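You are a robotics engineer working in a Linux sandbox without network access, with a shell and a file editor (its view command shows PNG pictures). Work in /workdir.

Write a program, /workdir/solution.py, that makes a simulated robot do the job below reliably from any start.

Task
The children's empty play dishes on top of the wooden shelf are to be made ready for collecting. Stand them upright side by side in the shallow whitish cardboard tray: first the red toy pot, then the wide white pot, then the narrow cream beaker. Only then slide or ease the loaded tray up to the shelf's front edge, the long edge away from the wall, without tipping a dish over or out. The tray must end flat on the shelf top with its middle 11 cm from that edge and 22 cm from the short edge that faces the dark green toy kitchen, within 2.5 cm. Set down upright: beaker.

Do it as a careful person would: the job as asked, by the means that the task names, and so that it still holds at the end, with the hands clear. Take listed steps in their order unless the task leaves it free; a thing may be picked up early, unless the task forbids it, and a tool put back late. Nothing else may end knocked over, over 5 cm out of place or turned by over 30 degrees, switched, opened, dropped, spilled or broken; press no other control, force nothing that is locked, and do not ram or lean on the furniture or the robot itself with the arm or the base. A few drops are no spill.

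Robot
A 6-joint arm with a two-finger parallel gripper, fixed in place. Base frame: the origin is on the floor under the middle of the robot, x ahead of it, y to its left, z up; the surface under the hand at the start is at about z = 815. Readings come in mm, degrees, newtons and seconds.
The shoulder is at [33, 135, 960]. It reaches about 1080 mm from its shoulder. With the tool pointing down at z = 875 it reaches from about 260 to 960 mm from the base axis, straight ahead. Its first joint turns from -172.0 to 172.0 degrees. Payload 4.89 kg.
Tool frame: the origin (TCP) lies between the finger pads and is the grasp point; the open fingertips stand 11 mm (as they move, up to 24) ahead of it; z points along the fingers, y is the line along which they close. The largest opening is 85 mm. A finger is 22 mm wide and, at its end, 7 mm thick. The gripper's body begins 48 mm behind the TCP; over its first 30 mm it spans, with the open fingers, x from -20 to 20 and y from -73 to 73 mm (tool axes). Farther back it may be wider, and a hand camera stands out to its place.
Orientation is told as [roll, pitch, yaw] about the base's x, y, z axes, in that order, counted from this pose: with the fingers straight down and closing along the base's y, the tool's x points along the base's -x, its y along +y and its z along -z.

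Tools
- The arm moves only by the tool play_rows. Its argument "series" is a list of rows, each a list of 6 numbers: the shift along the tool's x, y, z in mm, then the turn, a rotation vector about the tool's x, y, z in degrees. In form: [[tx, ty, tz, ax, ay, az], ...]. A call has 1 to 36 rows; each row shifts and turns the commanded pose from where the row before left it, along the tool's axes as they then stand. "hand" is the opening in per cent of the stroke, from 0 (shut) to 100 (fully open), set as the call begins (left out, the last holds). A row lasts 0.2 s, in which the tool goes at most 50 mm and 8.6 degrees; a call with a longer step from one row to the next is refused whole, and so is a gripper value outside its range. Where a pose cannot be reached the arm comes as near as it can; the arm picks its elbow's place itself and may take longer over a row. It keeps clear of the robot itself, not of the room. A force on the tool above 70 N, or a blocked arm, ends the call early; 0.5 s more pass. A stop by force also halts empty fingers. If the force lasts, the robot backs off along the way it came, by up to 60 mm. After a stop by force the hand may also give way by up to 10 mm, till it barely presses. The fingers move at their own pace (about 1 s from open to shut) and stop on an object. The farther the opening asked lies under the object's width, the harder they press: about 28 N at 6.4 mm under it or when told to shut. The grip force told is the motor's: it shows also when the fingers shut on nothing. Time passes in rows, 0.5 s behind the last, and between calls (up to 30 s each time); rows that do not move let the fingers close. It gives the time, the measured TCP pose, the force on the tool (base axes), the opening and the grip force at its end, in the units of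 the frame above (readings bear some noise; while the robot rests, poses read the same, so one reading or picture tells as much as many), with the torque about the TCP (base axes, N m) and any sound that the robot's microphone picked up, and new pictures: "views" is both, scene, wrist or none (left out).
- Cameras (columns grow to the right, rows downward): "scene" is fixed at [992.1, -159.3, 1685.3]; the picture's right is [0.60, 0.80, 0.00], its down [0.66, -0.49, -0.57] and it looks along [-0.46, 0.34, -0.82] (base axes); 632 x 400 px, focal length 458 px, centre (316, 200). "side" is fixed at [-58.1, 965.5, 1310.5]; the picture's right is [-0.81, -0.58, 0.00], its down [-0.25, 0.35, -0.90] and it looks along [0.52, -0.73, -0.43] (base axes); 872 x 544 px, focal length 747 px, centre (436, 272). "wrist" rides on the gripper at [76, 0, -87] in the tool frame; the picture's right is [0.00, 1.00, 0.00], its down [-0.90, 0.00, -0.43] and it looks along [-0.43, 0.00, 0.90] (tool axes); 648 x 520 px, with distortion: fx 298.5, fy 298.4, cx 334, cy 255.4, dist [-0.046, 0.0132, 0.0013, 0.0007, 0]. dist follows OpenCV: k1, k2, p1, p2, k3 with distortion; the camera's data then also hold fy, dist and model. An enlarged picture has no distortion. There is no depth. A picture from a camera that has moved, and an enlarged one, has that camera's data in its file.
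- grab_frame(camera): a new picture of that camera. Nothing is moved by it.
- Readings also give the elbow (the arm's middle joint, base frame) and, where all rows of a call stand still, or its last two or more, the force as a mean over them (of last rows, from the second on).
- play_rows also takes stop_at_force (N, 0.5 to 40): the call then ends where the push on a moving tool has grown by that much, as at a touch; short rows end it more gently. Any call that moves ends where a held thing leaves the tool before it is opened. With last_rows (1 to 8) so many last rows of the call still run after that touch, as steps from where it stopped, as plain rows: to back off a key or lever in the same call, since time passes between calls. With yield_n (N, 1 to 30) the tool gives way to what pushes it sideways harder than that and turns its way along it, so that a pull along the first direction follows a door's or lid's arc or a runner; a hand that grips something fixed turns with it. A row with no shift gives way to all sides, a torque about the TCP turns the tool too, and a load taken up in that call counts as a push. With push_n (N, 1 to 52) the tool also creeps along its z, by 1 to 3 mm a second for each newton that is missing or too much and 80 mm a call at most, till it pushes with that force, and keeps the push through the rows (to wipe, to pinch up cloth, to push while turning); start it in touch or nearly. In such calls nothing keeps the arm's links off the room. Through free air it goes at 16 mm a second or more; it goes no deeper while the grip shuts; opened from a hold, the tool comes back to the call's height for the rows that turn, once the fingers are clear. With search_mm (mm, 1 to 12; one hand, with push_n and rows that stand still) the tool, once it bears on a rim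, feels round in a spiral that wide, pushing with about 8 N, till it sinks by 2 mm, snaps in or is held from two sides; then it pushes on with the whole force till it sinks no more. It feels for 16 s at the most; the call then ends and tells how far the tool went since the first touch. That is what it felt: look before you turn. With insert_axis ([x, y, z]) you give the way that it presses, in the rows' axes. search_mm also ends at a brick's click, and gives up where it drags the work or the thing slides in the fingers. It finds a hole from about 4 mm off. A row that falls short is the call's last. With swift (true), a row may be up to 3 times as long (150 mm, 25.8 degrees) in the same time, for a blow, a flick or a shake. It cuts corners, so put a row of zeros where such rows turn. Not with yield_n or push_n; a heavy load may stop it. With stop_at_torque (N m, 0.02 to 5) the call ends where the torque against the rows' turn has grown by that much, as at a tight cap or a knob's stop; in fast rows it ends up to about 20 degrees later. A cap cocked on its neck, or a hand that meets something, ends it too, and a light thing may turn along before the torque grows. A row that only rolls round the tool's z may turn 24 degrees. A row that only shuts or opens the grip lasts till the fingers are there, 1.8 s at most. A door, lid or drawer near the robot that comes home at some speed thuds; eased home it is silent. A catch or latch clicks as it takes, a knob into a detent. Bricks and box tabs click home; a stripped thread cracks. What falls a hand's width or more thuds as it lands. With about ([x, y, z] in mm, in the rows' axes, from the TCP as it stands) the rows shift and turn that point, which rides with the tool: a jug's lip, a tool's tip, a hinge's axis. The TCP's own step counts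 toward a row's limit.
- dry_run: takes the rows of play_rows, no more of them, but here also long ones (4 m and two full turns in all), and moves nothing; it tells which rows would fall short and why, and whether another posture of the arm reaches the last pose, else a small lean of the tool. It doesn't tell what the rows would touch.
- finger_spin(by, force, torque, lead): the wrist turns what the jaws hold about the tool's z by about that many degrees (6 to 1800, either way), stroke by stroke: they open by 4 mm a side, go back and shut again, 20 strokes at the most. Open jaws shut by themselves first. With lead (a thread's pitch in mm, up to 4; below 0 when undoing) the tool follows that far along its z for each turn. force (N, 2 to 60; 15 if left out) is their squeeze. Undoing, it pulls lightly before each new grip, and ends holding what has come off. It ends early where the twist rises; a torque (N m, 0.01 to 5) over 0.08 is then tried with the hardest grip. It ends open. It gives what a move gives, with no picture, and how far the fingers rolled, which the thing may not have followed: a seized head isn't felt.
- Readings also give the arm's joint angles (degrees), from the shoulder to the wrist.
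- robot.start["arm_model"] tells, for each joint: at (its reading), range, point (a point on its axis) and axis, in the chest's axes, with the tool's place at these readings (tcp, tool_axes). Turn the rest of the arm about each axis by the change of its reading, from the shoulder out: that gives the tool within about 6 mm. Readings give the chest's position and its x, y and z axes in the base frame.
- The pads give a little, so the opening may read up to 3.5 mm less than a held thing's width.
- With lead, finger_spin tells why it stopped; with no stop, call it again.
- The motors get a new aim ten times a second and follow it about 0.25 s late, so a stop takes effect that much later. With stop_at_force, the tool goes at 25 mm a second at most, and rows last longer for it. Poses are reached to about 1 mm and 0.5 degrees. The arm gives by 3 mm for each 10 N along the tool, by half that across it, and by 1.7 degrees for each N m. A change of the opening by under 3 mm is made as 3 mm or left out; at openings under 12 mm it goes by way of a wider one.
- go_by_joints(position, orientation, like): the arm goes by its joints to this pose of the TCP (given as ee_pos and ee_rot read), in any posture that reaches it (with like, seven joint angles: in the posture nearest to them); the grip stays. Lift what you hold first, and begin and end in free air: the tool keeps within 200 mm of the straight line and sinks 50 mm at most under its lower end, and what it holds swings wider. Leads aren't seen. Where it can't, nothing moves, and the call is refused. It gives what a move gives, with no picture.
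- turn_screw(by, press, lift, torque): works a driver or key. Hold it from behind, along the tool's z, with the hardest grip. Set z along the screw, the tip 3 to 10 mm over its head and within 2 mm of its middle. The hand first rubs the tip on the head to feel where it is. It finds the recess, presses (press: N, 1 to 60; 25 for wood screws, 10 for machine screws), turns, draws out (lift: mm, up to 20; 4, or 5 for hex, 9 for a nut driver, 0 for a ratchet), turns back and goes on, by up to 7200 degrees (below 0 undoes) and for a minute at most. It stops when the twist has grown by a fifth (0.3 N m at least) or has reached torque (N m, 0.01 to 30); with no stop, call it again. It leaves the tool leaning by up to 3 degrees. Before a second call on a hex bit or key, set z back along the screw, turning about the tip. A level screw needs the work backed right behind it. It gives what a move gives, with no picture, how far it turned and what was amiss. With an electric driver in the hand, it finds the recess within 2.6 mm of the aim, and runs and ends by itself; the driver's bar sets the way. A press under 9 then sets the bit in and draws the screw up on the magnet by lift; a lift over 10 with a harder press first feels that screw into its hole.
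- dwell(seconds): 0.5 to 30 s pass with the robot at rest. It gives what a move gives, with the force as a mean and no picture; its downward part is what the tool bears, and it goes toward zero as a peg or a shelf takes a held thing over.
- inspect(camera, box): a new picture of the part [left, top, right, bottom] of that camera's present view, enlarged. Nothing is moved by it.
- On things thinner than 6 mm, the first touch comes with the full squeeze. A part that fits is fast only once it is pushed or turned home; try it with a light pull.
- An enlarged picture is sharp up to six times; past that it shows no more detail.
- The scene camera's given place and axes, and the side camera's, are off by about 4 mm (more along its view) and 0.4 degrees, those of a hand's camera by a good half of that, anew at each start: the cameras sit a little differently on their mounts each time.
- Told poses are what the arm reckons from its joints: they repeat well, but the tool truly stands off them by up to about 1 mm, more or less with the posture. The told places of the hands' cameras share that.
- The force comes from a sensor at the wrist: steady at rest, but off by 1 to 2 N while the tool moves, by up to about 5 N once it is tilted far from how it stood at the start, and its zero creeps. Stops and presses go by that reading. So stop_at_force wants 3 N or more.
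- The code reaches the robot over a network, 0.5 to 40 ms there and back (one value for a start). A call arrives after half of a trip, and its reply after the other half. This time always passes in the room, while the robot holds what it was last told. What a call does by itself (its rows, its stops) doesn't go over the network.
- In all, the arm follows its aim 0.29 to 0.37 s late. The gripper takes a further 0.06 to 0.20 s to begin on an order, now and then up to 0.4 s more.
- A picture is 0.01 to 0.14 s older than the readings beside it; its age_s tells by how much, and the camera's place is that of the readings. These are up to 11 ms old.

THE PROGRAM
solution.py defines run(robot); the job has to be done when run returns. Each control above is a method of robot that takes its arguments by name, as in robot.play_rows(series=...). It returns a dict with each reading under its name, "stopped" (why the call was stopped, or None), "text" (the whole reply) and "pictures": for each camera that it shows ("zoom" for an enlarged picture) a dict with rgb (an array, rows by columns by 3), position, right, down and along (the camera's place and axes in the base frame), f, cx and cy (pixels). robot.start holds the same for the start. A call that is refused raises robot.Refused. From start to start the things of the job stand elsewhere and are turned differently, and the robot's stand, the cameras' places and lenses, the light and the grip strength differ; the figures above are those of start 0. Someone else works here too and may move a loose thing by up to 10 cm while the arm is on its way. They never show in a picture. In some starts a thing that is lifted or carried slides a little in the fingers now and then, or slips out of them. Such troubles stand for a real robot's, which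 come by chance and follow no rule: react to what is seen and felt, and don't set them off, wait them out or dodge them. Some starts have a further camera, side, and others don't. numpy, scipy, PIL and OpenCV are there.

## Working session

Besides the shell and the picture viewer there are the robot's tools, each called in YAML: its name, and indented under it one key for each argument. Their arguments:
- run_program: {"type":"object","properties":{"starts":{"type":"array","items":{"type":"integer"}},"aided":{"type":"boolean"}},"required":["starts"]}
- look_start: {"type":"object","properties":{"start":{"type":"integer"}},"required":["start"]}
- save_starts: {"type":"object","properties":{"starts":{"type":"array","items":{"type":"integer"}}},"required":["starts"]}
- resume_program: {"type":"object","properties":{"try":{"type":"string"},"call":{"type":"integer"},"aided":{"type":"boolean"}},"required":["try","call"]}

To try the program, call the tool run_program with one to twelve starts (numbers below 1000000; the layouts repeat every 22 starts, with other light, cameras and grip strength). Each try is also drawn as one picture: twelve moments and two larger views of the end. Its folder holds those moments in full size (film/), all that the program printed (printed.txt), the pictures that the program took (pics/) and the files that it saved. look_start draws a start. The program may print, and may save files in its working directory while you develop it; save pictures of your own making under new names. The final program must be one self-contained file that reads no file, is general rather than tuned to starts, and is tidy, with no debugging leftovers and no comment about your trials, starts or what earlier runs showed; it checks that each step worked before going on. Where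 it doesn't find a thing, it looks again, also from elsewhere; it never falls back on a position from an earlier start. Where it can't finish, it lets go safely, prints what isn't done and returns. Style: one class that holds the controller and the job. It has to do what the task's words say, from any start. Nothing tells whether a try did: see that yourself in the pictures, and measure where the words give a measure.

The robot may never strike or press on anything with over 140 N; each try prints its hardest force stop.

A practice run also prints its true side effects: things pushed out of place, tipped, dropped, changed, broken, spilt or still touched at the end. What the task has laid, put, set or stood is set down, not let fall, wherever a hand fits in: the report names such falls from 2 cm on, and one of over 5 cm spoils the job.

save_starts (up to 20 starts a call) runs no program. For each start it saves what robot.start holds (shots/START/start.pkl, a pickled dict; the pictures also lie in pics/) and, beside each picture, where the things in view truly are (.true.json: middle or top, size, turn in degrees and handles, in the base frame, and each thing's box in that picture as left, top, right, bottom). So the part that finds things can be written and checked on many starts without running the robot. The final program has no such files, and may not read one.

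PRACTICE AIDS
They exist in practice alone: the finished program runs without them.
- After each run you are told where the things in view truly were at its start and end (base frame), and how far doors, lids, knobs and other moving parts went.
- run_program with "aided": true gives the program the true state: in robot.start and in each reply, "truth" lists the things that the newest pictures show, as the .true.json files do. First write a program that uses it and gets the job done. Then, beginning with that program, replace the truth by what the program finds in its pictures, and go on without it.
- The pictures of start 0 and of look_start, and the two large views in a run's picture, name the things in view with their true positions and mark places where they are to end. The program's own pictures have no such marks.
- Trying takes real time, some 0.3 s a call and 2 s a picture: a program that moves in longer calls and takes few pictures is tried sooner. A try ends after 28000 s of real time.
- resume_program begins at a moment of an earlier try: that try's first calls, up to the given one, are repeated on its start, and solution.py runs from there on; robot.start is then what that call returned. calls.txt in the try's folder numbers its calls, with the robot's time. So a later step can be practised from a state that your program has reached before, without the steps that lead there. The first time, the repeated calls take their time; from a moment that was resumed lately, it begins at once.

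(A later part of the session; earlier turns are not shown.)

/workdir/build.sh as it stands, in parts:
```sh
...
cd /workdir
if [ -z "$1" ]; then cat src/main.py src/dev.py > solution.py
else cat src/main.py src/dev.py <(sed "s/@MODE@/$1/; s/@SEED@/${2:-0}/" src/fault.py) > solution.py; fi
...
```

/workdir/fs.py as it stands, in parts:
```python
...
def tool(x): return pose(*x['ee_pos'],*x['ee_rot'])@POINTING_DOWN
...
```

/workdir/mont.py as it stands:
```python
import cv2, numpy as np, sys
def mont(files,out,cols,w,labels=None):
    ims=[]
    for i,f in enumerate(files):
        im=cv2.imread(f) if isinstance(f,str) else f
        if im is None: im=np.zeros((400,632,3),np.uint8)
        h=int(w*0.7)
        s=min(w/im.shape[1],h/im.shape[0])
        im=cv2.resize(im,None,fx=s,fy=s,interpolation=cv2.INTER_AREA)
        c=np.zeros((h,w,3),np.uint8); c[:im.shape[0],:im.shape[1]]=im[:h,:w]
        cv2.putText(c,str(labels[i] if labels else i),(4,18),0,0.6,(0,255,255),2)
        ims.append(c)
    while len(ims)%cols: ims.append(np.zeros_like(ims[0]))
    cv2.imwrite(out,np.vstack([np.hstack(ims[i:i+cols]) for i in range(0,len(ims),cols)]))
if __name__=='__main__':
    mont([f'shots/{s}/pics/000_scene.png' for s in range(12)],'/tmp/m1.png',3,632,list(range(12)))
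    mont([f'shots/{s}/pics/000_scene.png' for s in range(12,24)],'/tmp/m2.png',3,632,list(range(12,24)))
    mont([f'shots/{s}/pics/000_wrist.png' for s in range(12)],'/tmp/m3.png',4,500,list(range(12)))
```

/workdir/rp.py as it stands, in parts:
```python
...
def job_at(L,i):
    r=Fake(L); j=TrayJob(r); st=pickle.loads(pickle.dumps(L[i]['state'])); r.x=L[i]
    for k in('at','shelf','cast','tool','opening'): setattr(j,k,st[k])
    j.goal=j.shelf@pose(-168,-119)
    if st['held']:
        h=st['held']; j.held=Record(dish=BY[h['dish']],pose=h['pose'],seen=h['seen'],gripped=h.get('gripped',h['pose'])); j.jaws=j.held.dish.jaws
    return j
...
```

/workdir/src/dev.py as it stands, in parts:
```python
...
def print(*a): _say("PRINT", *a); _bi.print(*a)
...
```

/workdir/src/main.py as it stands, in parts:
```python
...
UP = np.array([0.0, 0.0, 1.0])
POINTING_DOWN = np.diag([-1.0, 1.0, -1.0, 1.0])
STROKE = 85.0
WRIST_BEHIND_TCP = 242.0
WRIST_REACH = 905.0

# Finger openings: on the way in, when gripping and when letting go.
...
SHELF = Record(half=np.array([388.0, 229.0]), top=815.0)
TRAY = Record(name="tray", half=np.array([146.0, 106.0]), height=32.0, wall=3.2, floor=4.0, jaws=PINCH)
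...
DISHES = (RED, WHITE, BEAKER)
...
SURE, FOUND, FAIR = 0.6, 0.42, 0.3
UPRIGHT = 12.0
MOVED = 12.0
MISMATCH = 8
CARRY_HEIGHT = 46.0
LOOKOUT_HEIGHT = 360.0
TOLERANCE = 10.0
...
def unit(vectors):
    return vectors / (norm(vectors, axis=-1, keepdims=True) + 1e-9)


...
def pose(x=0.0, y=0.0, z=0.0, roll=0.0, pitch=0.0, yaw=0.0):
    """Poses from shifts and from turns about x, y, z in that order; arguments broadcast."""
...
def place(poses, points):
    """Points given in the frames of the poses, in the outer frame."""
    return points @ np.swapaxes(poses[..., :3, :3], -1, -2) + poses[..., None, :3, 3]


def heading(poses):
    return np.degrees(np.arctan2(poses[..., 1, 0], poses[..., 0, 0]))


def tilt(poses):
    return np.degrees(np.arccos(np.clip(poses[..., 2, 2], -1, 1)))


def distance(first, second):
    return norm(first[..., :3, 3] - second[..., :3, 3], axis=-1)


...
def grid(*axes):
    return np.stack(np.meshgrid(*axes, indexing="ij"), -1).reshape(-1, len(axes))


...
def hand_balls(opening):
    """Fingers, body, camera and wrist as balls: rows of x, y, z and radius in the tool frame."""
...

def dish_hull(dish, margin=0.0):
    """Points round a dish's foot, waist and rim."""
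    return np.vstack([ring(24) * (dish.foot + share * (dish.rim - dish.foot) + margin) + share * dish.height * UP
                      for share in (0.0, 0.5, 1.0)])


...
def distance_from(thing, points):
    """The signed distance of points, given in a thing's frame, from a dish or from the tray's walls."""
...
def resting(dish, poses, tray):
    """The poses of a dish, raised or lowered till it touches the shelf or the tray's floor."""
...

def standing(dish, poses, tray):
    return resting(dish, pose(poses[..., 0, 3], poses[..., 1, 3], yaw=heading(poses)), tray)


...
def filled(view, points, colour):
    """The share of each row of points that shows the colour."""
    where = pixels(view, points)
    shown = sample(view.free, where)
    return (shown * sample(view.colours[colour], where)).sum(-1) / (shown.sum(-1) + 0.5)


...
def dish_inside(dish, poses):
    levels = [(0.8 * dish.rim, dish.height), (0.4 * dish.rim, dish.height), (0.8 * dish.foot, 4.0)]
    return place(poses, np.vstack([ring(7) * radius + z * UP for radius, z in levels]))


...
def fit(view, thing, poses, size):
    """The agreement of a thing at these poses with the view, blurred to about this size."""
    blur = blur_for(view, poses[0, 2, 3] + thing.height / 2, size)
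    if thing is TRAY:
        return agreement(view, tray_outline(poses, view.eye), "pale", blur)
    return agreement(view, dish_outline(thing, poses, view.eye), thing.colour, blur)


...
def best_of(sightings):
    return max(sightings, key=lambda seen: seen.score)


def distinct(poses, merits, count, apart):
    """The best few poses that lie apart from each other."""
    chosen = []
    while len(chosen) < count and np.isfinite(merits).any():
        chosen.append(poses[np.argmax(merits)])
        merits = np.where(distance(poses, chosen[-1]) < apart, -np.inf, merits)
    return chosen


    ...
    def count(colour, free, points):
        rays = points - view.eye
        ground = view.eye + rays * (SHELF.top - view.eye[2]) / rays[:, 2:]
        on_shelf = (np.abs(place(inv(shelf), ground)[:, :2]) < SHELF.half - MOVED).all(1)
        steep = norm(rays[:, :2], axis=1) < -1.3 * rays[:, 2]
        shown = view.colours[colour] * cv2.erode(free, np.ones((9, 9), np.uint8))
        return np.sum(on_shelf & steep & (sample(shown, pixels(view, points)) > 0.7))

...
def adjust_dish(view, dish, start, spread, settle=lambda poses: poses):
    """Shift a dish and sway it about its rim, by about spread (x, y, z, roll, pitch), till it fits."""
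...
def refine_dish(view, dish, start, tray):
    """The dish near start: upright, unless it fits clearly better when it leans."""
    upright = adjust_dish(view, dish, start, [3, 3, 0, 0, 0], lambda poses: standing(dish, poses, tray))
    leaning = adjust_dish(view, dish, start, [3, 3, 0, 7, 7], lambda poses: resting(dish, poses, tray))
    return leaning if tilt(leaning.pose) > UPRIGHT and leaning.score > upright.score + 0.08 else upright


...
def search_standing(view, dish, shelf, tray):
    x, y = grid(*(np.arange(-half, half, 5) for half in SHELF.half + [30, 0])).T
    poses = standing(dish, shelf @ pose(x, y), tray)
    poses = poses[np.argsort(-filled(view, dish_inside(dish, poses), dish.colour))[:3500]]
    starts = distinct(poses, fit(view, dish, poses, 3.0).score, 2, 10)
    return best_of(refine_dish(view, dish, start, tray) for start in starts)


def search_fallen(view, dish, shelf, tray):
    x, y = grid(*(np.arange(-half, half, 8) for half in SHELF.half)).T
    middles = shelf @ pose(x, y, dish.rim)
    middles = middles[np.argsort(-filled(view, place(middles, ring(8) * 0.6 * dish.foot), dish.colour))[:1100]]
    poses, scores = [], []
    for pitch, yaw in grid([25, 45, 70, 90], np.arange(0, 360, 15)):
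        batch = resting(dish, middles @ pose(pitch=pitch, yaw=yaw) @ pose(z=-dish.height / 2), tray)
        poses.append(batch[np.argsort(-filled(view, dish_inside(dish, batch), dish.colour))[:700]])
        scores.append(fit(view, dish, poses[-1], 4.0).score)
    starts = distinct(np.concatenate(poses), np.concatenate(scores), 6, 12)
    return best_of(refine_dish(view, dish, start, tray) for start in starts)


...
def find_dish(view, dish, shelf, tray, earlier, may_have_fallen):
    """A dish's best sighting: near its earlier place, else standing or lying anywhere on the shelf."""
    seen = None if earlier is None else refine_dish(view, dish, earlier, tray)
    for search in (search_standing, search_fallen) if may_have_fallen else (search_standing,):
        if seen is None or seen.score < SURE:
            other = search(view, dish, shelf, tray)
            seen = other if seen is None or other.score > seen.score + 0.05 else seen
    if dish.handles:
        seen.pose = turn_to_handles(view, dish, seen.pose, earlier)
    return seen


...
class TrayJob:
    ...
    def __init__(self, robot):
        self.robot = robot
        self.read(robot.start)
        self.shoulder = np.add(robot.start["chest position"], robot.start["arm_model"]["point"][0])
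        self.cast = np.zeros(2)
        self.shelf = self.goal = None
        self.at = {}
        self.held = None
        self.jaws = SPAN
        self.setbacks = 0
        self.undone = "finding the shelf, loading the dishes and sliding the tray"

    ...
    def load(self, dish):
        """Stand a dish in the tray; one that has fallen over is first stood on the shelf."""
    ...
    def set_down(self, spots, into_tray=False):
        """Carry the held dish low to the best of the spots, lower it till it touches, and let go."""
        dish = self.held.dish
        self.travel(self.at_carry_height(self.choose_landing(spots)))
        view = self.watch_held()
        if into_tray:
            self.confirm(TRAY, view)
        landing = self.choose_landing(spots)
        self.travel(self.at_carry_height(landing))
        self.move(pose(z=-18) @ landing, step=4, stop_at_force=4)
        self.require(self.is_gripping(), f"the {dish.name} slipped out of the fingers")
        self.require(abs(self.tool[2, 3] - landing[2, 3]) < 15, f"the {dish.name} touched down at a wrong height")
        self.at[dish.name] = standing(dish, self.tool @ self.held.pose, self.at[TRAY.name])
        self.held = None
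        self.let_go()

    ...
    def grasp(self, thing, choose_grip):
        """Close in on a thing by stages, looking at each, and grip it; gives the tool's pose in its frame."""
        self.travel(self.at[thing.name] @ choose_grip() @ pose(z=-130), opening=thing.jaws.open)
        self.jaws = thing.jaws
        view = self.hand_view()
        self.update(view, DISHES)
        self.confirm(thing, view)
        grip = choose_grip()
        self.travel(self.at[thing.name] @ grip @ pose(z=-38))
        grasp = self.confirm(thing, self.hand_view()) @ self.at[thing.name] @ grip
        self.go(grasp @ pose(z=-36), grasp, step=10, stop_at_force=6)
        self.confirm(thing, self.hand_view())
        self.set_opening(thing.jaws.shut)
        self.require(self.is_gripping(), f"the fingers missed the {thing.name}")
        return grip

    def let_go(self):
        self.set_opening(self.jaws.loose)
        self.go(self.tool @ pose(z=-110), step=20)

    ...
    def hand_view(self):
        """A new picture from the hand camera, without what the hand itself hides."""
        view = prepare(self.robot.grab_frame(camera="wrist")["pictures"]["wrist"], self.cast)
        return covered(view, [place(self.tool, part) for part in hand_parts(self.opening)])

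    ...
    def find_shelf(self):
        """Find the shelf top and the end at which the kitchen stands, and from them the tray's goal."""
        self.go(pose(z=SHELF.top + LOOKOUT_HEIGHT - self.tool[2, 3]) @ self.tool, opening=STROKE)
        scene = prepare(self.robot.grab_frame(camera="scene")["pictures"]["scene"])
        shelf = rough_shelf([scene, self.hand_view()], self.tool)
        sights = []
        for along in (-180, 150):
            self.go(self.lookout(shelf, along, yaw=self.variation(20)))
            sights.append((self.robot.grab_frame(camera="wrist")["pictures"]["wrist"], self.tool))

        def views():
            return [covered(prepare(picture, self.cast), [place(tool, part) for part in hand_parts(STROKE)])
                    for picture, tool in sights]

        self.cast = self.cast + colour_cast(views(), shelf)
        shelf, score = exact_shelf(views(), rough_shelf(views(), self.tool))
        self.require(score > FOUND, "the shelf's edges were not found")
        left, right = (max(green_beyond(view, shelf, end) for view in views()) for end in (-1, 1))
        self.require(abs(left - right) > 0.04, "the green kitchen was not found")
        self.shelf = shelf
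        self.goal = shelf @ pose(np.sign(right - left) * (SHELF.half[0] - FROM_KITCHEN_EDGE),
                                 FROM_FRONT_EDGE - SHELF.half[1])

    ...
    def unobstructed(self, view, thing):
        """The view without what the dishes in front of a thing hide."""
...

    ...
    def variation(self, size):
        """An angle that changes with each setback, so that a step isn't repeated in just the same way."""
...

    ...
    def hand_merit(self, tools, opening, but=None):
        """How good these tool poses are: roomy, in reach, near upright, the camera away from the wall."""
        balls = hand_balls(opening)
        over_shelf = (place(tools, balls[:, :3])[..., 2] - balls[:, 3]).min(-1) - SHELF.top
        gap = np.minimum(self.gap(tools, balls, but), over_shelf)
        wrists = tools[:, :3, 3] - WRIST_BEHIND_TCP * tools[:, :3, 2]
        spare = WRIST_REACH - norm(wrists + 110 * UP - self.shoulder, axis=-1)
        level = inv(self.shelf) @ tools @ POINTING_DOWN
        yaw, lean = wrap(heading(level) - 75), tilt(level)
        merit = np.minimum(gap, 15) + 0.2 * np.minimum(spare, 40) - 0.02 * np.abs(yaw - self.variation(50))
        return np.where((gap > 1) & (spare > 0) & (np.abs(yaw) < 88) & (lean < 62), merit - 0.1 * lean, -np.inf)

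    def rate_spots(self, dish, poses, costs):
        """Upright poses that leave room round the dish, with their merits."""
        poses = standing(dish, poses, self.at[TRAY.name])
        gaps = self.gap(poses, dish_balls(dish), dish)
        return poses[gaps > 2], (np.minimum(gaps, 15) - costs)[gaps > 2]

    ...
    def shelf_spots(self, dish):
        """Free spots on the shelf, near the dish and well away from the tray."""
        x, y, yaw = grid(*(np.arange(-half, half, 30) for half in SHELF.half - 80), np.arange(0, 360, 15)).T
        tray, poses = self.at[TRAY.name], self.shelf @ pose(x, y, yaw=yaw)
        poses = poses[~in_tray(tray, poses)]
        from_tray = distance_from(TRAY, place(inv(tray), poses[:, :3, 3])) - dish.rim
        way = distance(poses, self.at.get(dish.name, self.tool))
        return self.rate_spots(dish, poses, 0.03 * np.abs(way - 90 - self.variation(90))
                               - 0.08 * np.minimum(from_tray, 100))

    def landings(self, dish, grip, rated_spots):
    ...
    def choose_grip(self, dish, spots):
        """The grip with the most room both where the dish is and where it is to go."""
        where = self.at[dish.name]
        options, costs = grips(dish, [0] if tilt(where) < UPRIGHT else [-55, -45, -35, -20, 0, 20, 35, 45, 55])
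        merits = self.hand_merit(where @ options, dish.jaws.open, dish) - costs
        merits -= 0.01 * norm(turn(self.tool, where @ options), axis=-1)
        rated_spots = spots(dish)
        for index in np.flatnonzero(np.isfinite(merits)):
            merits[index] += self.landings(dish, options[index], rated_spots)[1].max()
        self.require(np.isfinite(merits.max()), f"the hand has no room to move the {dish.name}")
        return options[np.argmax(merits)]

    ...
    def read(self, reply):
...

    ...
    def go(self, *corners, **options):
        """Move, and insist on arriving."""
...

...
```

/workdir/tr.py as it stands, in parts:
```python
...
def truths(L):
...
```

```bash
cd /workdir && export OMP_NUM_THREADS=1; python rp.py runs/009_start5 59 61 63 66 68 71; for s in 2 7 11; do echo "=== $s"; n=$(python tr.py runs/009_start$s | grep -n "test drop" | cut -d: -f1); python tr.py runs/009_start$s | sed -n "$((n-2)),\$p" | grep -v "^      \(tray\|red\|white\)" | grep -v grab_frame | cut -c1-170 | head -48; done
```

```text
=== 2
56 play_rows 1 {'hand': 100.0} 87.7 [523.2, 381.4, 930.5] [0.1, -0.2, 30.3] [-1.4, -0.2, 0.3] 85.2  <cream beaker: [518.0, 386.0, 886.0] tilt 9>
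57 play_rows 1 {'hand': 100.0} 88.6 [523.2, 381.4, 930.5] [0.1, -0.2, 30.3] [-1.3, -0.1, 0.1] 85.2
PRINT Setback: test drop.
58 play_rows 5 {} 90.3 [522.8, 381.0, 1005.1] [0.1, -0.2, 30.2] [-0.9, -1.0, -0.5] 85.2  <cream beaker: [460.0, 444.0, 842.0] tilt 85>
59 play_rows 7 {'hand': 100.0} 92.4 [608.8, 191.6, 1175.9] [0.2, 0.1, 44.6] [-0.8, -0.4, 0.0] 85.2
      cream beaker (-125,-6,11) h-1 t28 score 0.72 clear 1  err [  5. -13.  21.] 0
61 play_rows 10 {'hand': 100.0} 98.5 [391.0, 439.8, 1000.7] [2.7, -28.1, -12.9] [-0.6, -0.3, -0.5] 85.2
      cream beaker (-111,-2,18) h-11 t53 score 0.25 clear 1 d 16  err [  5. -12.  17.] 0
      confirm cream beaker score 0.25 d 15.7 t 53
PRINT Setback: the cream beaker has moved.
63 play_rows 1 {} 100.8 [390.0, 439.8, 1004.9] [2.7, -28.1, -12.8] [-1.4, -0.6, -0.7] 85.2
64 play_rows 8 {'hand': 100.0} 103.2 [534.8, 263.9, 1174.3] [0.3, -0.2, 44.7] [-0.4, 0.1, -0.2] 85.2
      cream beaker (-118,-8,18) h-11 t50 score 0.81 clear 1 d 10  err [ 0. -6. 18.] 0
66 play_rows 10 {'hand': 100.0} 108.7 [355.4, 498.0, 959.4] [-46.8, 20.9, 78.0] [-1.8, -0.9, 0.7] 85.2
      cream beaker (-113,-12,23) h-65 t84 score 0.90 clear 1 d 8  err [-2.  1.  0.] 0
      confirm cream beaker score 0.90 d 1.0 t 85
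   route 2
68 play_rows 16 {} 114.5 [425.3, 479.3, 881.6] [-2.3, -39.1, -42.3] [-1.4, -0.4, -0.1] 85.2
      confirm cream beaker score 0.89 d 3.8 t 84
70 play_rows 5 {'stop_at_force': 6} 117.8 [445.7, 462.4, 852.5] [-2.4, -39.1, -42.2] [-1.4, 0.0, 1.2] 85.2
      confirm cream beaker score 0.94 d 2.6 t 84
72 play_rows 1 {'hand': 58.8235294117647} 120.6 [445.5, 462.6, 852.8] [-2.4, -39.1, -42.2] [-1.1, -0.1, 1.3] 58.3
74 play_rows 5 {} 122.6 [445.6, 462.4, 897.2] [-2.3, -39.1, -42.7] [-0.8, -1.6, 0.4] 58.3  <cream beaker: [462.0, 444.0, 887.0] tilt 85>
   spot [-346.8 -192.7    0. ] 105 gap 159.0
76 play_rows 34 {} 130.6 [298.2, 420.8, 927.6] [0.1, 44.8, 75.2] [-0.1, -0.5, 0.8] 58.3  <cream beaker: [298.0, 413.0, 903.0] tilt 3>
   spot [-286.5  -72.8    0. ] 105 gap 39.7
78 play_rows 7 {} 133.3 [425.7, 463.0, 928.5] [-0.1, 46.1, 74.8] [-0.4, -1.2, 1.4] 58.3  <cream beaker: [425.0, 454.0, 904.0] tilt 3>
79 play_rows 17 {'stop_at_force': 4} 136.7 [425.5, 462.7, 883.0] [-0.2, 46.1, 74.8] [0.0, -1.1, -0.1] 58.3 stopped in row 14: the force on the tool ch  <cream beaker: [42
80 play_rows 1 {'hand': 91.76470588235294} 137.9 [426.5, 463.6, 883.1] [-0.2, 46.1, 74.8] [-0.3, -0.8, 1.3] 78.0
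81 play_rows 6 {} 140.9 [434.7, 525.7, 958.1] [0.4, 46.7, 75.3] [-0.1, -0.8, 0.3] 78.0 stopped in row 6: the arm was blocked (hand on something outside); the commanded po
PRINT Setback: the hand fell short (stopped in row 6: the arm was blocked (hand on something outside); the commanded pose is now the measured one).
82 play_rows 4 {} 142.9 [428.3, 529.4, 973.0] [1.0, 47.2, 75.5] [0.1, 0.1, 0.6] 78.0 stopped in row 4: the arm was blocked (hand on something outside); the commanded pose
   route 2
83 play_rows 11 {'hand': 100.0} 145.9 [513.9, 286.5, 1175.3] [0.3, 0.1, 44.9] [-0.4, -0.6, -0.5] 85.2
      cream beaker (-187,-28,0) h105 t0 score 0.92 clear 1 d 2  err [-0.  2. -0.] 0
85 play_rows 7 {'hand': 100.0} 150.9 [425.4, 457.1, 1013.6] [-0.2, -0.2, 30.2] [-0.4, -0.6, 0.1] 85.2
      cream beaker (-187,-28,0) h105 t0 score 0.81 clear 1 d 0  err [-0.  1. -0.] 0
      confirm cream beaker score 0.81 d 0.0 t 0
87 play_rows 3 {} 153.3 [426.6, 456.1, 923.4] [-0.3, -0.2, 29.7] [-0.3, -0.6, -0.1] 85.2
      confirm cream beaker score 0.65 d 1.2 t 0
89 play_rows 5 {'stop_at_force': 6} 156.7 [424.3, 456.3, 885.0] [0.2, 0.3, 29.7] [0.2, -0.2, 0.0] 85.2
      confirm cream beaker score 0.76 d 1.5 t 0
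91 play_rows 1 {'hand': 58.8235294117647} 159.0 [424.1, 456.3, 885.7] [0.2, 0.3, 29.7] [0.0, 0.2, 0.7] 60.0
93 play_rows 6 {} 161.3 [423.9, 455.9, 930.4] [0.2, 0.3, 29.7] [-0.7, -0.7, -1.0] 60.0  <cream beaker: [424.0, 456.0, 902.0] tilt 0>
   spot [-100.  -40.    4.] 105 gap 22.5
95 play_rows 10 {} 164.9 [579.5, 348.2, 931.6] [-0.1, -0.2, 30.1] [-1.0, -0.2, -0.7] 60.0  <cream beaker: [580.0, 348.0, 903.0] tilt 1>
      confirm tray 0
   spot [-100.  -40.    4.] 105 gap 22.7
=== 7
63 play_rows 1 {'hand': 100.0} 105.8 [550.4, 413.6, 930.6] [-0.2, 0.1, -15.0] [-0.8, -0.1, -0.2] 84.7  <cream beaker: [501.0, 479.0, 842.0] tilt 85>
64 play_rows 1 {'hand': 99.6470588235294} 106.8 [550.4, 413.6, 930.6] [-0.2, 0.1, -15.0] [-0.7, -0.3, -0.1] 84.7  <cream beaker: [506.0, 485.0, 842.0] tilt 85>
PRINT Setback: test drop.
65 play_rows 5 {} 108.5 [550.7, 413.7, 1005.1] [-0.2, 0.1, -15.0] [-0.5, 0.0, -0.5] 84.7
66 play_rows 8 {'hand': 100.0} 110.9 [641.9, 226.3, 1174.4] [0.3, -0.2, 45.2] [-0.6, 0.4, -0.4] 84.7
      cream beaker (-118,7,12) h-5 t31 score 0.68 clear 1  err [  9. -20.  21.] 0
68 play_rows 10 {'hand': 100.0} 118.8 [434.5, 469.3, 996.7] [-30.8, -6.6, 75.4] [0.0, -2.3, 0.7] 84.7
      cream beaker (-118,7,14) h-7 t37 score 0.19 clear 1 d 2  err [  4. -20.  21.] 0
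      confirm cream beaker score 0.19 d 2.0 t 37
PRINT Setback: the cream beaker has moved.
70 play_rows 1 {} 121.7 [430.7, 469.8, 1004.0] [-30.8, -6.6, 75.6] [-0.1, -2.1, 0.1] 84.7
71 play_rows 8 {'hand': 100.0} 124.1 [574.9, 293.2, 1174.7] [0.2, 0.0, 45.0] [-0.5, 0.3, -0.8] 84.7
      cream beaker (-113,3,17) h-17 t49 score 0.73 clear 1 d 8  err [  2. -14.  18.] 0
73 play_rows 9 {'hand': 100.0} 130.0 [402.0, 522.5, 963.6] [-40.6, -29.6, 34.5] [-0.3, -2.7, 1.8] 84.7
      confirm cream beaker score 0.12 d 22.0 t 71
PRINT Setback: the cream beaker has moved.
75 play_rows 3 {} 132.2 [375.0, 535.1, 990.9] [-40.5, -29.6, 34.5] [-0.2, -2.4, 1.6] 84.7
76 play_rows 10 {'hand': 100.0} 135.0 [576.1, 292.8, 1176.2] [0.0, 0.2, 44.6] [-0.3, 0.0, -0.6] 84.7
      cream beaker (-107,2,22) h-44 t73 score 0.90 clear 1 d 8  err [ 3. -8.  7.] 0
78 play_rows 11 {'hand': 100.0} 140.9 [433.8, 550.2, 962.8] [-12.0, -37.8, -26.5] [-0.4, -1.8, 2.1] 84.7
      confirm cream beaker score 0.76 d 4.0 t 86
PRINT Setback: the cream beaker has moved.
80 play_rows 3 {} 143.2 [414.6, 569.7, 995.2] [-11.9, -37.6, -26.9] [-0.5, -1.7, 1.3] 84.7
81 play_rows 11 {'hand': 100.0} 146.4 [579.6, 289.9, 1175.0] [0.1, -0.3, 44.8] [-0.7, 0.5, -0.6] 84.7
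      cream beaker (-107,3,22) h-45 t74 score 0.87 clear 1 d 1  err [ 3. -7.  7.] 0
83 play_rows 13 {'hand': 100.0} 152.9 [394.1, 543.5, 933.4] [-29.5, 48.9, 113.4] [-0.9, -2.7, 2.7] 84.7
      cream beaker (-111,5,24) h-75 t86 score 0.82 clear 1 d 5  err [2. 1. 0.] 0
      confirm cream beaker score 0.82 d 0.1 t 86
   route 2
85 play_rows 22 {} 159.9 [470.7, 515.9, 879.5] [5.6, -40.6, -46.3] [-1.0, -1.5, 1.4] 84.7
      confirm cream beaker score 0.92 d 5.7 t 85
87 play_rows 5 {'stop_at_force': 6} 163.0 [487.9, 497.6, 850.9] [5.5, -40.6, -46.2] [-0.8, -1.9, 2.0] 84.7
      confirm cream beaker score 0.98 d 5.6 t 85
89 play_rows 1 {'hand': 58.8235294117647} 166.0 [487.6, 497.8, 851.2] [5.5, -40.7, -46.2] [-0.7, -1.9, 1.9] 58.8
91 play_rows 6 {} 168.3 [487.7, 497.9, 896.7] [5.5, -40.6, -46.2] [-0.7, -2.0, 0.8] 58.8  <cream beaker: [507.0, 484.0, 888.0] tilt 85>
   spot [-339.3 -234.6   -0. ] 105 gap 151.6
93 play_rows 35 {} 176.7 [336.5, 451.6, 928.5] [-0.1, 45.2, 74.8] [-1.0, 1.5, 2.3] 58.8  <cream beaker: [333.0, 445.0, 904.0] tilt 2>
   spot [-279.4 -114.6    0. ] 105 gap 37.5
95 play_rows 7 {} 179.3 [464.3, 495.4, 927.7] [0.0, 46.4, 74.8] [-1.5, 1.6, 2.6] 58.8  <cream beaker: [462.0, 490.0, 915.0] tilt 20>
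96 play_rows 16 {'stop_at_force': 4} 182.9 [463.8, 495.5, 876.5] [0.5, 46.0, 75.2] [-1.2, 1.5, 4.6] 58.5 stopped in row 15: the force on the tool chan  <cream beaker: [46
97 play_rows 1 {'hand': 91.76470588235294} 184.2 [463.8, 495.5, 876.5] [0.5, 46.0, 75.2] [-1.1, 1.7, 3.1] 77.9  <cream beaker: [444.0, 459.0, 858.0] tilt 0>
98 play_rows 6 {} 186.2 [482.1, 565.8, 946.5] [0.1, 45.9, 75.1] [-1.0, 1.3, 3.0] 77.9
PRINT Setback: the hand fell short (None).
99 play_rows 4 {} 187.1 [482.0, 565.5, 947.5] [0.1, 45.9, 75.1] [-0.8, 1.0, 2.8] 77.9
   route 2
100 play_rows 11 {'hand': 100.0} 190.4 [550.3, 319.2, 1174.6] [0.0, -0.2, 45.1] [-0.8, 0.5, -0.8] 85.3
      cream beaker (-176,-62,0) h105 t0 score 0.91 clear 1 d 36  err [ 3. -4. -0.] 0
102 play_rows 6 {'hand': 100.0} 195.0 [446.6, 455.9, 1015.2] [0.1, 0.0, 29.6] [0.0, 0.0, -0.1] 85.3
=== 11
64 play_rows 1 {'hand': 100.0} 106.8 [661.1, 411.4, 931.0] [-0.2, 0.1, -14.8] [-0.4, 0.0, -0.3] 85.2  <cream beaker: [623.0, 489.0, 842.0] tilt 85>
65 play_rows 1 {'hand': 100.0} 107.6 [661.1, 411.4, 931.0] [-0.2, 0.1, -14.8] [-0.4, -0.1, -0.2] 85.2  <cream beaker: [631.0, 494.0, 842.0] tilt 85>
PRINT Setback: test drop.
66 play_rows 5 {} 109.2 [661.5, 411.8, 1005.1] [-0.2, 0.0, -14.8] [-0.5, -0.2, -0.5] 85.2
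67 play_rows 8 {'hand': 100.0} 111.7 [692.7, 249.1, 1174.3] [0.0, 0.0, 45.3] [0.0, -0.1, 0.2] 85.2
      cream beaker (-37,42,11) h-0 t29 score 0.74 clear 1  err [ -1. -14.  21.] 0
69 play_rows 9 {'hand': 100.0} 118.9 [558.7, 506.9, 1001.3] [-29.3, 3.8, 76.4] [0.3, -0.5, 0.1] 85.2
      cream beaker (-92,49,12) h3 t30 score 0.25 clear 1 d 55  err [-17.   1.  21.] 0
      confirm cream beaker score 0.18 d 4.9 t 30
PRINT Setback: the cream beaker has moved.
71 play_rows 1 {} 121.9 [556.6, 508.0, 1004.6] [-29.3, 3.8, 76.4] [0.1, -0.7, -0.4] 85.2
72 play_rows 8 {'hand': 100.0} 124.2 [665.7, 277.9, 1173.5] [0.4, 0.0, 45.4] [0.4, -0.1, -0.9] 85.2
      cream beaker (-33,40,14) h-3 t38 score 0.72 clear 1 d 6  err [ -2. -13.  21.] 0
74 play_rows 9 {'hand': 100.0} 130.2 [545.7, 532.6, 985.6] [-35.2, -17.1, 35.7] [0.3, -0.8, -0.1] 85.2
      cream beaker (-95,52,10) h-0 t24 score 0.27 clear 1 d 63  err [-30.  17.  21.] 0
      confirm cream beaker score 0.22 d 5.2 t 50
PRINT Setback: the cream beaker has moved.
76 play_rows 2 {} 133.2 [535.6, 538.4, 1001.1] [-35.1, -17.1, 35.7] [0.1, -0.5, -0.1] 85.2
77 play_rows 9 {'hand': 100.0} 135.7 [666.2, 277.1, 1174.6] [0.0, -0.4, 45.4] [0.0, -0.2, -0.5] 85.2
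      cream beaker (-36,42,12) h-2 t31 score 0.72 clear 1 d 5  err [ -1. -14.  21.] 0
79 play_rows 9 {'hand': 100.0} 142.2 [553.7, 509.5, 997.3] [-5.4, -31.0, -12.0] [0.3, -0.5, -0.5] 85.2
      cream beaker (-94,52,10) h-0 t26 score 0.24 clear 1 d 59  err [-34.  25.  21.] 0
      confirm cream beaker score 0.17 d 9.0 t 50
PRINT Setback: the cream beaker has moved.
81 play_rows 1 {} 145.2 [550.2, 511.7, 1004.3] [-5.4, -30.9, -11.8] [0.2, -0.3, -0.4] 85.2
82 play_rows 9 {'hand': 100.0} 147.8 [664.6, 277.0, 1174.0] [0.1, 0.0, 45.1] [0.3, 0.2, -0.2] 85.2
      cream beaker (-31,39,16) h-7 t46 score 0.71 clear 1 d 8  err [ -3. -10.  19.] 0
84 play_rows 10 {'hand': 100.0} 155.4 [538.9, 552.5, 972.2] [-39.9, 24.3, 78.6] [-0.1, -0.5, 0.4] 85.2
      cream beaker (-25,34,23) h-57 t84 score 0.90 clear 1 d 10  err [-1. -1.  0.] 0
      confirm cream beaker score 0.90 d 0.0 t 84
86 play_rows 5 {} 159.1 [597.0, 537.4, 874.4] [-8.4, 48.9, 116.2] [-0.5, -1.0, 0.4] 85.2
      confirm cream beaker score 0.86 d 1.1 t 83
88 play_rows 5 {'stop_at_force': 6} 162.4 [616.6, 513.0, 852.3] [-8.4, 48.9, 116.2] [-0.6, -0.4, 0.6] 85.2
      confirm cream beaker score 0.94 d 6.4 t 89
90 play_rows 1 {'hand': 58.8235294117647} 165.2 [616.3, 513.3, 852.5] [-8.8, 49.3, 115.9] [-0.5, -0.3, 0.5] 58.8
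92 play_rows 5 {} 167.1 [616.2, 512.9, 895.3] [-8.5, 48.8, 116.2] [-0.7, -0.7, -0.1] 50.0 stopped in row 5: the held thing left the tool; the commande  <cream beaker: [61
PRINT Setback: the cream beaker slipped out of the fingers.
94 play_rows 1 {'hand': 91.76470588235294} 168.4 [616.3, 512.8, 895.4] [-8.5, 48.8, 116.2] [-0.7, -0.8, 0.0] 78.0
95 play_rows 8 {} 170.6 [565.4, 579.5, 966.8] [-8.6, 48.8, 116.2] [-0.1, -0.6, 0.4] 78.0
96 play_rows 11 {'hand': 100.0} 173.5 [693.1, 249.7, 1175.6] [-0.1, 0.0, 45.1] [-0.1, -0.4, -0.3] 85.2
      cream beaker (-40,34,15) h-6 t39 score 0.73 clear 1  err [ -1. -14.  20.] 0
98 play_rows 10 {'hand': 100.0} 180.3 [528.7, 524.3, 984.1] [-33.8, -20.7, 35.9] [0.2, -0.7, -0.3] 85.2
      confirm cream beaker score 0.18 d 6.2 t 51
PRINT Setback: the cream beaker has moved.
100 play_rows 2 {} 182.0 [517.0, 529.7, 1001.2] [-33.7, -20.8, 35.9] [0.1, -0.9, -0.8] 85.2
101 play_rows 9 {'hand': 100.0} 184.5 [664.4, 279.2, 1174.8] [-0.1, 0.3, 45.3] [0.2, -0.2, -0.9] 85.2
      cream beaker (-32,29,22) h-27 t71 score 0.88 clear 1 d 11  err [-2. -5.  9.] 0
103 play_rows 12 {'hand': 100.0} 191.2 [544.0, 594.2, 942.7] [-29.1, -45.8, -18.0] [-0.1, -0.9, 0.3] 85.2
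```

View /tmp/a.png

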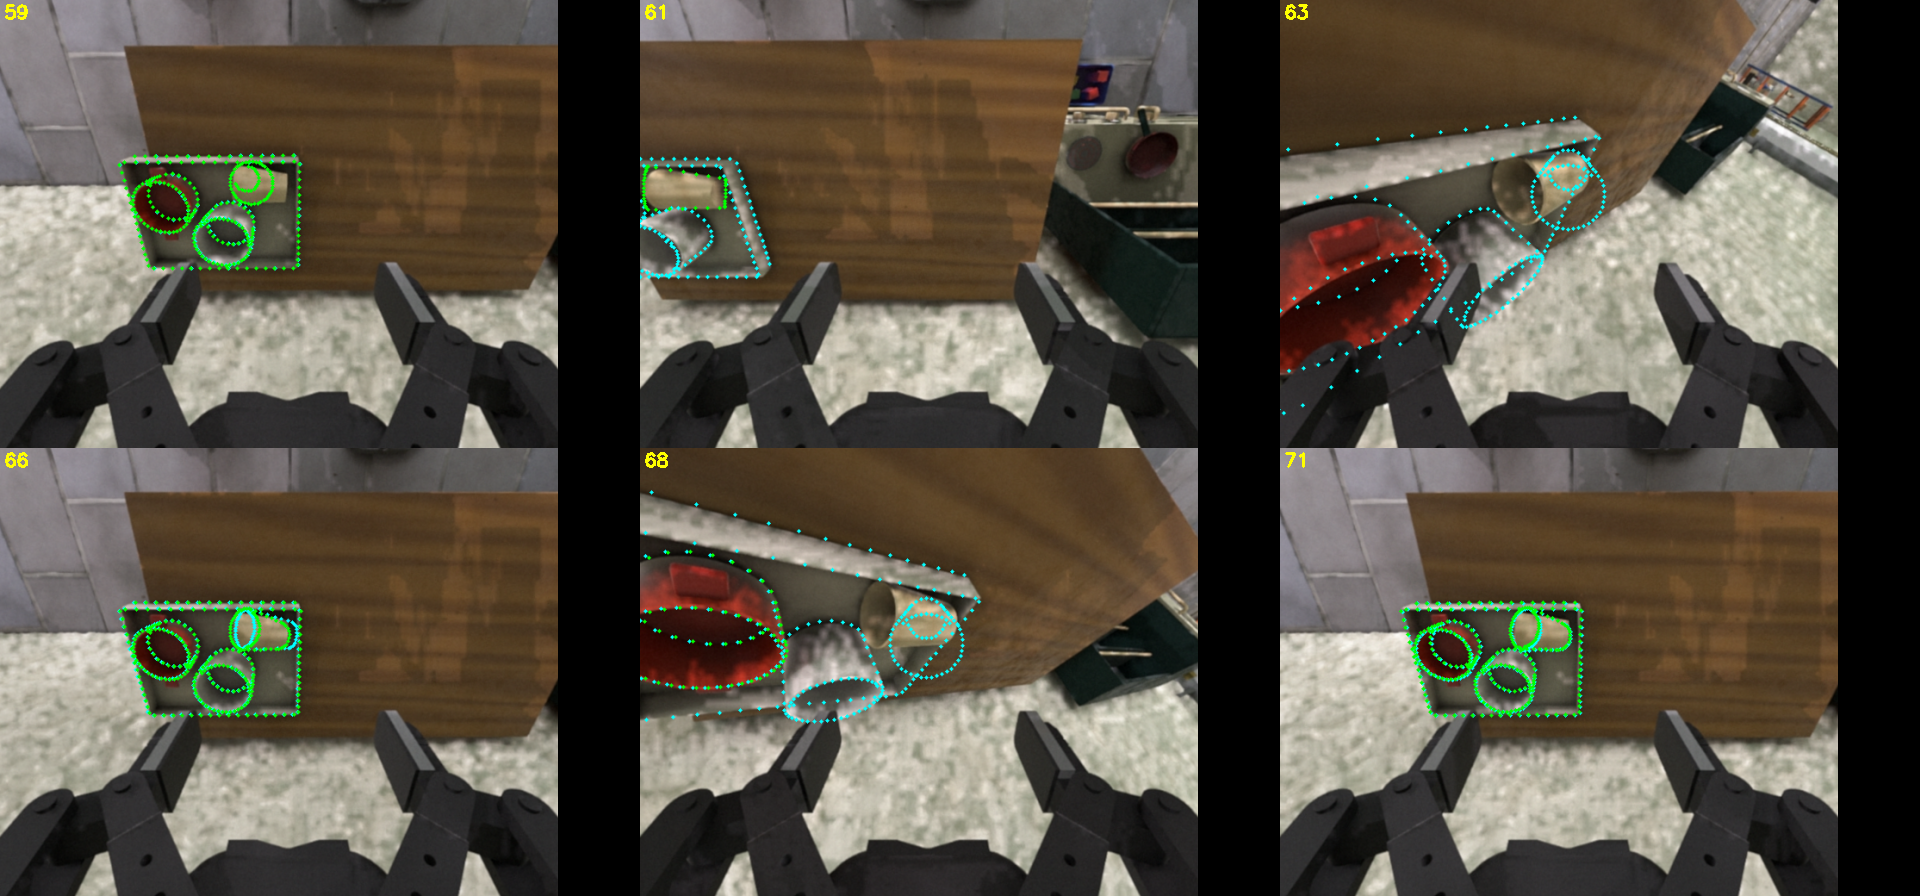

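```bash
cd /workdir && cp src/main.py src/main_v1.py && python - <<'EOF'
import re
s=open('src/main.py').read()
def sub(a,b,n=1):
    global s
    assert s.count(a)>=1,(a)
    if n==1: assert s.count(a)==1,(a,s.count(a))
    s=s.replace(a,b)

sub('''WRIST_BEHIND_TCP = 242.0
WRIST_REACH = 905.0
''','''
# The wrist's centre lies "hand" behind the TCP, "link" from the forearm's end and "aside" of the
# plane in which upper arm and forearm stretch to "reach".
ARM = Record(hand=242.0, link=100.0, aside=134.0, reach=805.0)
''')
sub('''CARRY_HEIGHT = 46.0
''','''STAND_OFF = 130.0
CARRY_HEIGHT = 46.0
''')
sub('''def heading(poses):
    return np.degrees(np.arctan2(poses[..., 1, 0], poses[..., 0, 0]))
''','''def heading(poses, axis=0):
    return np.degrees(np.arctan2(poses[..., 1, axis], poses[..., 0, axis]))
''')
sub('''def dish_hull(dish, margin=0.0):''','''def spare_reach(tools, shoulder):
    """By how much the arm could stretch farther than these tool poses need."""
    wrists = tools[:, :3, 3] - ARM.hand * tools[:, :3, 2] - shoulder
    offset = np.arcsin(np.minimum(ARM.aside / norm(wrists[:, :2], axis=1), 1))
    across = pose(yaw=np.degrees(np.arctan2(wrists[:, 1], wrists[:, 0]) - offset))[:, :3, 1]
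    link = unit(np.cross(tools[:, :3, 2], across))
    return ARM.reach - norm(wrists - ARM.aside * across - ARM.link * link, axis=1)


def dish_hull(dish, margin=0.0):''')
sub('''def standing(dish, poses, tray):
    return resting(dish, pose(poses[..., 0, 3], poses[..., 1, 3], yaw=heading(poses)), tray)
''','''def settled(dish, poses, tray):
    """The poses of a dish come to rest on its foot or on its side, whichever is nearer."""
    on_side = tilt(poses) > ON_SIDE
    pitch = on_side * np.degrees(np.arctan2(dish.height, dish.rim - dish.foot))
    yaw = np.where(on_side, heading(poses, axis=2), heading(poses))
    return resting(dish, pose(poses[..., 0, 3], poses[..., 1, 3], pitch=pitch, yaw=yaw), tray)
''')
sub('UPRIGHT = 12.0\n','UPRIGHT, ON_SIDE = 12.0, 55.0\n')
sub('''    """The dish near start: upright, unless it fits clearly better when it leans."""
    upright = adjust_dish(view, dish, start, [3, 3, 0, 0, 0], lambda poses: standing(dish, poses, tray))
    leaning = adjust_dish(view, dish, start, [3, 3, 0, 7, 7], lambda poses: resting(dish, poses, tray))
    return leaning if tilt(leaning.pose) > UPRIGHT and leaning.score > upright.score + 0.08 else upright
''','''    """The dish near start: settled, unless it fits clearly better leaning on the tray's wall."""
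    sway = 5.0 * (tilt(start) > ON_SIDE)
    seen = adjust_dish(view, dish, start, [3, 3, 0, sway, sway], lambda poses: settled(dish, poses, tray))
    if tray is None or distance_from(TRAY, place(inv(tray) @ start, dish_hull(dish))).min() > 15:
        return seen
    leaning = adjust_dish(view, dish, start, [3, 3, 0, 7, 7], lambda poses: resting(dish, poses, tray))
    return leaning if UPRIGHT < tilt(leaning.pose) < 80 and leaning.score > seen.score + 0.08 else seen
''')
sub('standing(dish, shelf @','settled(dish, shelf @')
sub('standing(dish, self.tool','settled(dish, self.tool')
sub('standing(dish, poses, self.at','settled(dish, poses, self.at')
sub('''    poses, scores = [], []
    for pitch, yaw in grid([25, 45, 70, 90], np.arange(0, 360, 15)):
        batch = resting(dish, middles @ pose(pitch=pitch, yaw=yaw) @ pose(z=-dish.height / 2), tray)
        poses.append(batch[np.argsort(-filled(view, dish_inside(dish, batch), dish.colour))[:700]])
        scores.append(fit(view, dish, poses[-1], 4.0).score)
    starts = distinct(np.concatenate(poses), np.concatenate(scores), 6, 12)
    return best_of(refine_dish(view, dish, start, tray) for start in starts)
''','''    starts = []
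    for pitch in (30, 55, 86):
        turns = pose(pitch=pitch, yaw=np.arange(0, 360, 15)) @ pose(z=-dish.height / 2)
        poses = resting(dish, (middles[:, None] @ turns).reshape(-1, 4, 4), tray)
        poses = poses[np.argsort(-filled(view, dish_inside(dish, poses), dish.colour))[:8000]]
        starts += distinct(poses, fit(view, dish, poses, 4.0).score, 3, 15)
    return best_of(refine_dish(view, dish, start, tray) for start in starts)
''')
sub('''    for search in (search_standing, search_fallen) if may_have_fallen else (search_standing,):
        if seen is None or seen.score < SURE:
            other = search(view, dish, shelf, tray)
            seen = other if seen is None or other.score > seen.score + 0.05 else seen
''','''    if seen is None or seen.score < SURE:
        seen = better(seen, search_standing(view, dish, shelf, tray))
    if tilt(seen.pose) > UPRIGHT or (may_have_fallen and seen.score < SURE):
        seen = better(seen, search_fallen(view, dish, shelf, tray))
''')
sub('''def distinct(poses''','''def better(seen, other):
    """The first sighting, unless there is none or the other is clearly better."""
    return other if seen is None or other.score > seen.score + 0.05 else seen


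def distinct(poses''')
sub('@ pose(z=-130), opening','@ pose(z=-STAND_OFF), opening')
sub('self.go(self.tool @ pose(z=-110), step=20)','self.go(self.tool @ pose(z=-STAND_OFF), step=20)')
sub('''        balls = hand_balls(opening)
        over_shelf''','''        balls = np.vstack([hand_balls(opening), (0, 0, -ARM.hand - STAND_OFF, 75)])
        over_shelf''')
sub('''        wrists = tools[:, :3, 3] - WRIST_BEHIND_TCP * tools[:, :3, 2]
        spare = WRIST_REACH - norm(wrists + 110 * UP - self.shoulder, axis=-1)
''','''        spare = np.minimum(*(spare_reach(tools @ pose(z=-back), self.shoulder) for back in (0, STAND_OFF)))
''')
sub('(lean < 62)','(lean < 66)')
sub('[-55, -45, -35, -20, 0, 20, 35, 45, 55]','[-62, -50, -40, -20, 0, 20, 40, 50, 62]')
sub('''        """Free spots on the shelf, near the dish and well away from the tray."""''','''        """Free spots on the shelf, toward its front and well away from the tray."""''')
sub('''        way = distance(poses, self.at.get(dish.name, self.tool))
        return self.rate_spots(dish, poses, 0.03 * np.abs(way - 90 - self.variation(90))
                               - 0.08 * np.minimum(from_tray, 100))
''','''        from_front = distance(poses, self.shelf @ pose(self.variation(100), -80))
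        return self.rate_spots(dish, poses, 0.03 * from_front - 0.08 * np.minimum(from_tray, 100))
''')
sub('''        self.go(pose(z=SHELF.top + LOOKOUT_HEIGHT - self.tool[2, 3]) @ self.tool, opening=STROKE)
''','''        self.cast = np.zeros(2)
        self.go(pose(z=SHELF.top + LOOKOUT_HEIGHT - self.tool[2, 3]) @ self.tool, opening=STROKE)
''')
sub('self.cast = self.cast + colour_cast','self.cast = colour_cast')
open('src/main.py','w').write(s)
EOF
export OMP_NUM_THREADS=1 OPENBLAS_NUM_THREADS=1
cat > t10.py <<'EOF'
# reach model against joint readings; fallen-dish search on logged views
from tr import *
import time
from multiprocessing import Pool
def one(a):
    d,i=a; L=pickle.load(open(d+'/log.pkl','rb')); T=truths(L)[i]; j=job_at(L,i); v=j.hand_view(); out=[]
    for D in DISHES:
        t=T[D.name]
        if t['tilt']<12: continue
        j.at.pop(D.name,None)
        for th in (False,True):
            t0=time.process_time(); s=find_dish(j.unobstructed(v,D),D,j.shelf,j.at['tray'],None,th)
            e=(s.pose@pose(z=D.height/2))[:3,3]-t['centre']
            out.append(f"{d[-8:]} {i} {D.name[:5]} true t{t['tilt']} th{int(th)} -> t{tilt(s.pose):.0f} sc {s.score:.2f} clear {int(s.clear)} err {e.round(0)} {time.process_time()-t0:.1f}s")
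    return out
if __name__=='__main__':
    L=pickle.load(open('runs/009_start8/log.pkl','rb')); j=job_at(L,71)
    for x in L[66:80]:
        if x['call']=='play_rows':
            P=pose(*x['ee_pos'],*x['ee_rot'])@POINTING_DOWN; e=np.radians(x['joint angles'][3])
            print(round(ARM.reach-spare_reach(P[None],j.shoulder)[0]),round(np.sqrt(425**2+392**2+2*425*392*np.cos(e))),end=' | ')
    print()
    jobs=[]
    for d in sorted(sum((glob.glob(a) for a in sys.argv[1:]),[])):
        L=pickle.load(open(d+'/log.pkl','rb')); T=truths(L)
        I=[i for i,x in enumerate(L) if 'state' in x and x['state']['tool'][2,3]>1070 and not x['state']['held'] and any(T[i][D.name]['tilt']>12 for D in DISHES if D.name in T[i])]
        jobs+=[(d,i) for i in I[:3]]
    for o in Pool(8).imap(one,jobs): print("\n".join(o))
EOF
nproc; python t10.py 'runs/009*'
```

```text
1
649 648 | 692 692 | 817 817 | 692 692 | 815 815 | 817 817 | 817 817 | 693 693 | 817 817 | 817 817 | 
9_start0 43 white true t31 th0 -> t31 sc 0.92 clear 1 err [ 1. -0.  2.] 3.9s
9_start0 43 white true t31 th1 -> t31 sc 0.92 clear 1 err [ 1. -0.  2.] 4.3s
9_start1 43 white true t38 th0 -> t38 sc 0.86 clear 1 err [-3. -1.  2.] 4.2s
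9_start1 43 white true t38 th1 -> t38 sc 0.86 clear 1 err [-3. -1.  2.] 4.1s
_start10 43 white true t32 th0 -> t31 sc 0.80 clear 1 err [ 1. -4.  2.] 4.3s
_start10 43 white true t32 th1 -> t31 sc 0.80 clear 1 err [ 1. -4.  2.] 4.0s
_start10 46 white true t32 th0 -> t0 sc 0.37 clear 1 err [  1.  -2. -15.] 0.8s
_start10 46 white true t32 th1 -> t31 sc 0.77 clear 1 err [ 1. -4.  2.] 4.2s
_start10 49 white true t32 th0 -> t31 sc 0.78 clear 1 err [ 1. -4.  2.] 4.4s
_start10 49 white true t32 th1 -> t31 sc 0.78 clear 1 err [ 1. -4.  2.] 4.0s
_start11 68 cream true t85 th0 -> t0 sc 0.23 clear 1 err [-13. -13.  16.] 0.6s
_start11 68 cream true t85 th1 -> t85 sc 0.83 clear 1 err [-2.  2. -0.] 2.5s
_start11 73 cream true t85 th0 -> t0 sc 0.19 clear 0 err [-189.  294.   16.] 0.6s
_start11 73 cream true t85 th1 -> t85 sc 0.86 clear 1 err [-1.  1. -0.] 2.6s
_start11 78 cream true t85 th0 -> t0 sc 0.18 clear 1 err [-16. -15.  16.] 0.6s
_start11 78 cream true t85 th1 -> t85 sc 0.86 clear 1 err [-1.  1. -0.] 2.9s
9_start2 60 cream true t85 th0 -> t0 sc 0.25 clear 1 err [ -5. -14.  16.] 0.5s
9_start2 60 cream true t85 th1 -> t85 sc 0.89 clear 1 err [-1.  4. -0.] 3.0s
9_start2 65 cream true t85 th0 -> t0 sc 0.20 clear 1 err [-13. -13.  16.] 0.6s
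9_start2 65 cream true t85 th1 -> t85 sc 0.95 clear 1 err [-0.  3. -0.] 2.9s
9_start3 25 red t true t30 th0 -> t31 sc 0.90 clear 1 err [-3. -4.  2.] 4.4s
9_start3 25 red t true t30 th1 -> t31 sc 0.90 clear 1 err [-3. -4.  2.] 4.2s
9_start4 25 red t true t31 th0 -> t32 sc 0.72 clear 1 err [ 1. -3.  2.] 4.3s
9_start4 25 red t true t31 th1 -> t32 sc 0.72 clear 1 err [ 1. -3.  2.] 4.2s
9_start5 59 cream true t86 th0 -> t85 sc 0.73 clear 1 err [ 2.  0. -0.] 4.5s
9_start5 59 cream true t86 th1 -> t85 sc 0.73 clear 1 err [ 2.  0. -0.] 3.7s
9_start5 61 cream true t86 th0 -> t85 sc 0.53 clear 1 err [ 1.  2. -0.] 4.3s
9_start5 61 cream true t86 th1 -> t85 sc 0.53 clear 1 err [ 1.  2. -0.] 3.8s
9_start5 66 cream true t86 th0 -> t85 sc 0.71 clear 1 err [ 1.  1. -0.] 4.8s
9_start5 66 cream true t86 th1 -> t85 sc 0.71 clear 1 err [ 1.  1. -0.] 3.7s
9_start6 43 white true t33 th0 -> t31 sc 0.77 clear 1 err [-2.  2.  1.] 4.3s
9_start6 43 white true t33 th1 -> t31 sc 0.77 clear 1 err [-2.  2.  1.] 3.8s
9_start7 67 cream true t85 th0 -> t85 sc 0.82 clear 1 err [ 4. -3. -0.] 3.3s
9_start7 67 cream true t85 th1 -> t85 sc 0.82 clear 1 err [ 4. -3. -0.] 2.6s
9_start7 72 cream true t85 th0 -> t0 sc 0.18 clear 1 err [-11. -21.  16.] 0.6s
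9_start7 72 cream true t85 th1 -> t85 sc 0.88 clear 1 err [ 3. -4. -0.] 3.2s
9_start7 77 cream true t85 th0 -> t0 sc 0.17 clear 1 err [-10. -22.  16.] 0.5s
9_start7 77 cream true t85 th1 -> t85 sc 0.88 clear 1 err [ 3. -4. -0.] 2.5s
9_start8 68 cream true t85 th0 -> t0 sc 0.24 clear 1 err [-13. -22.  16.] 0.5s
9_start8 68 cream true t85 th1 -> t85 sc 0.72 clear 1 err [-1. -0. -0.] 2.9s
9_start8 71 cream true t85 th0 -> t0 sc 0.31 clear 1 err [-11. -24.  16.] 0.5s
9_start8 71 cream true t85 th1 -> t85 sc 0.73 clear 1 err [-0. -0. -0.] 2.7s
9_start8 77 cream true t85 th0 -> t0 sc 0.28 clear 1 err [-11. -25.  16.] 0.5s
9_start8 77 cream true t85 th1 -> t85 sc 0.71 clear 1 err [-1. -0. -0.] 2.5s
9_start9 43 white true t28 th0 -> t29 sc 0.96 clear 1 err [-0.  1.  2.] 3.9s
9_start9 43 white true t28 th1 -> t29 sc 0.96 clear 1 err [-0.  1.  2.] 3.4s
```

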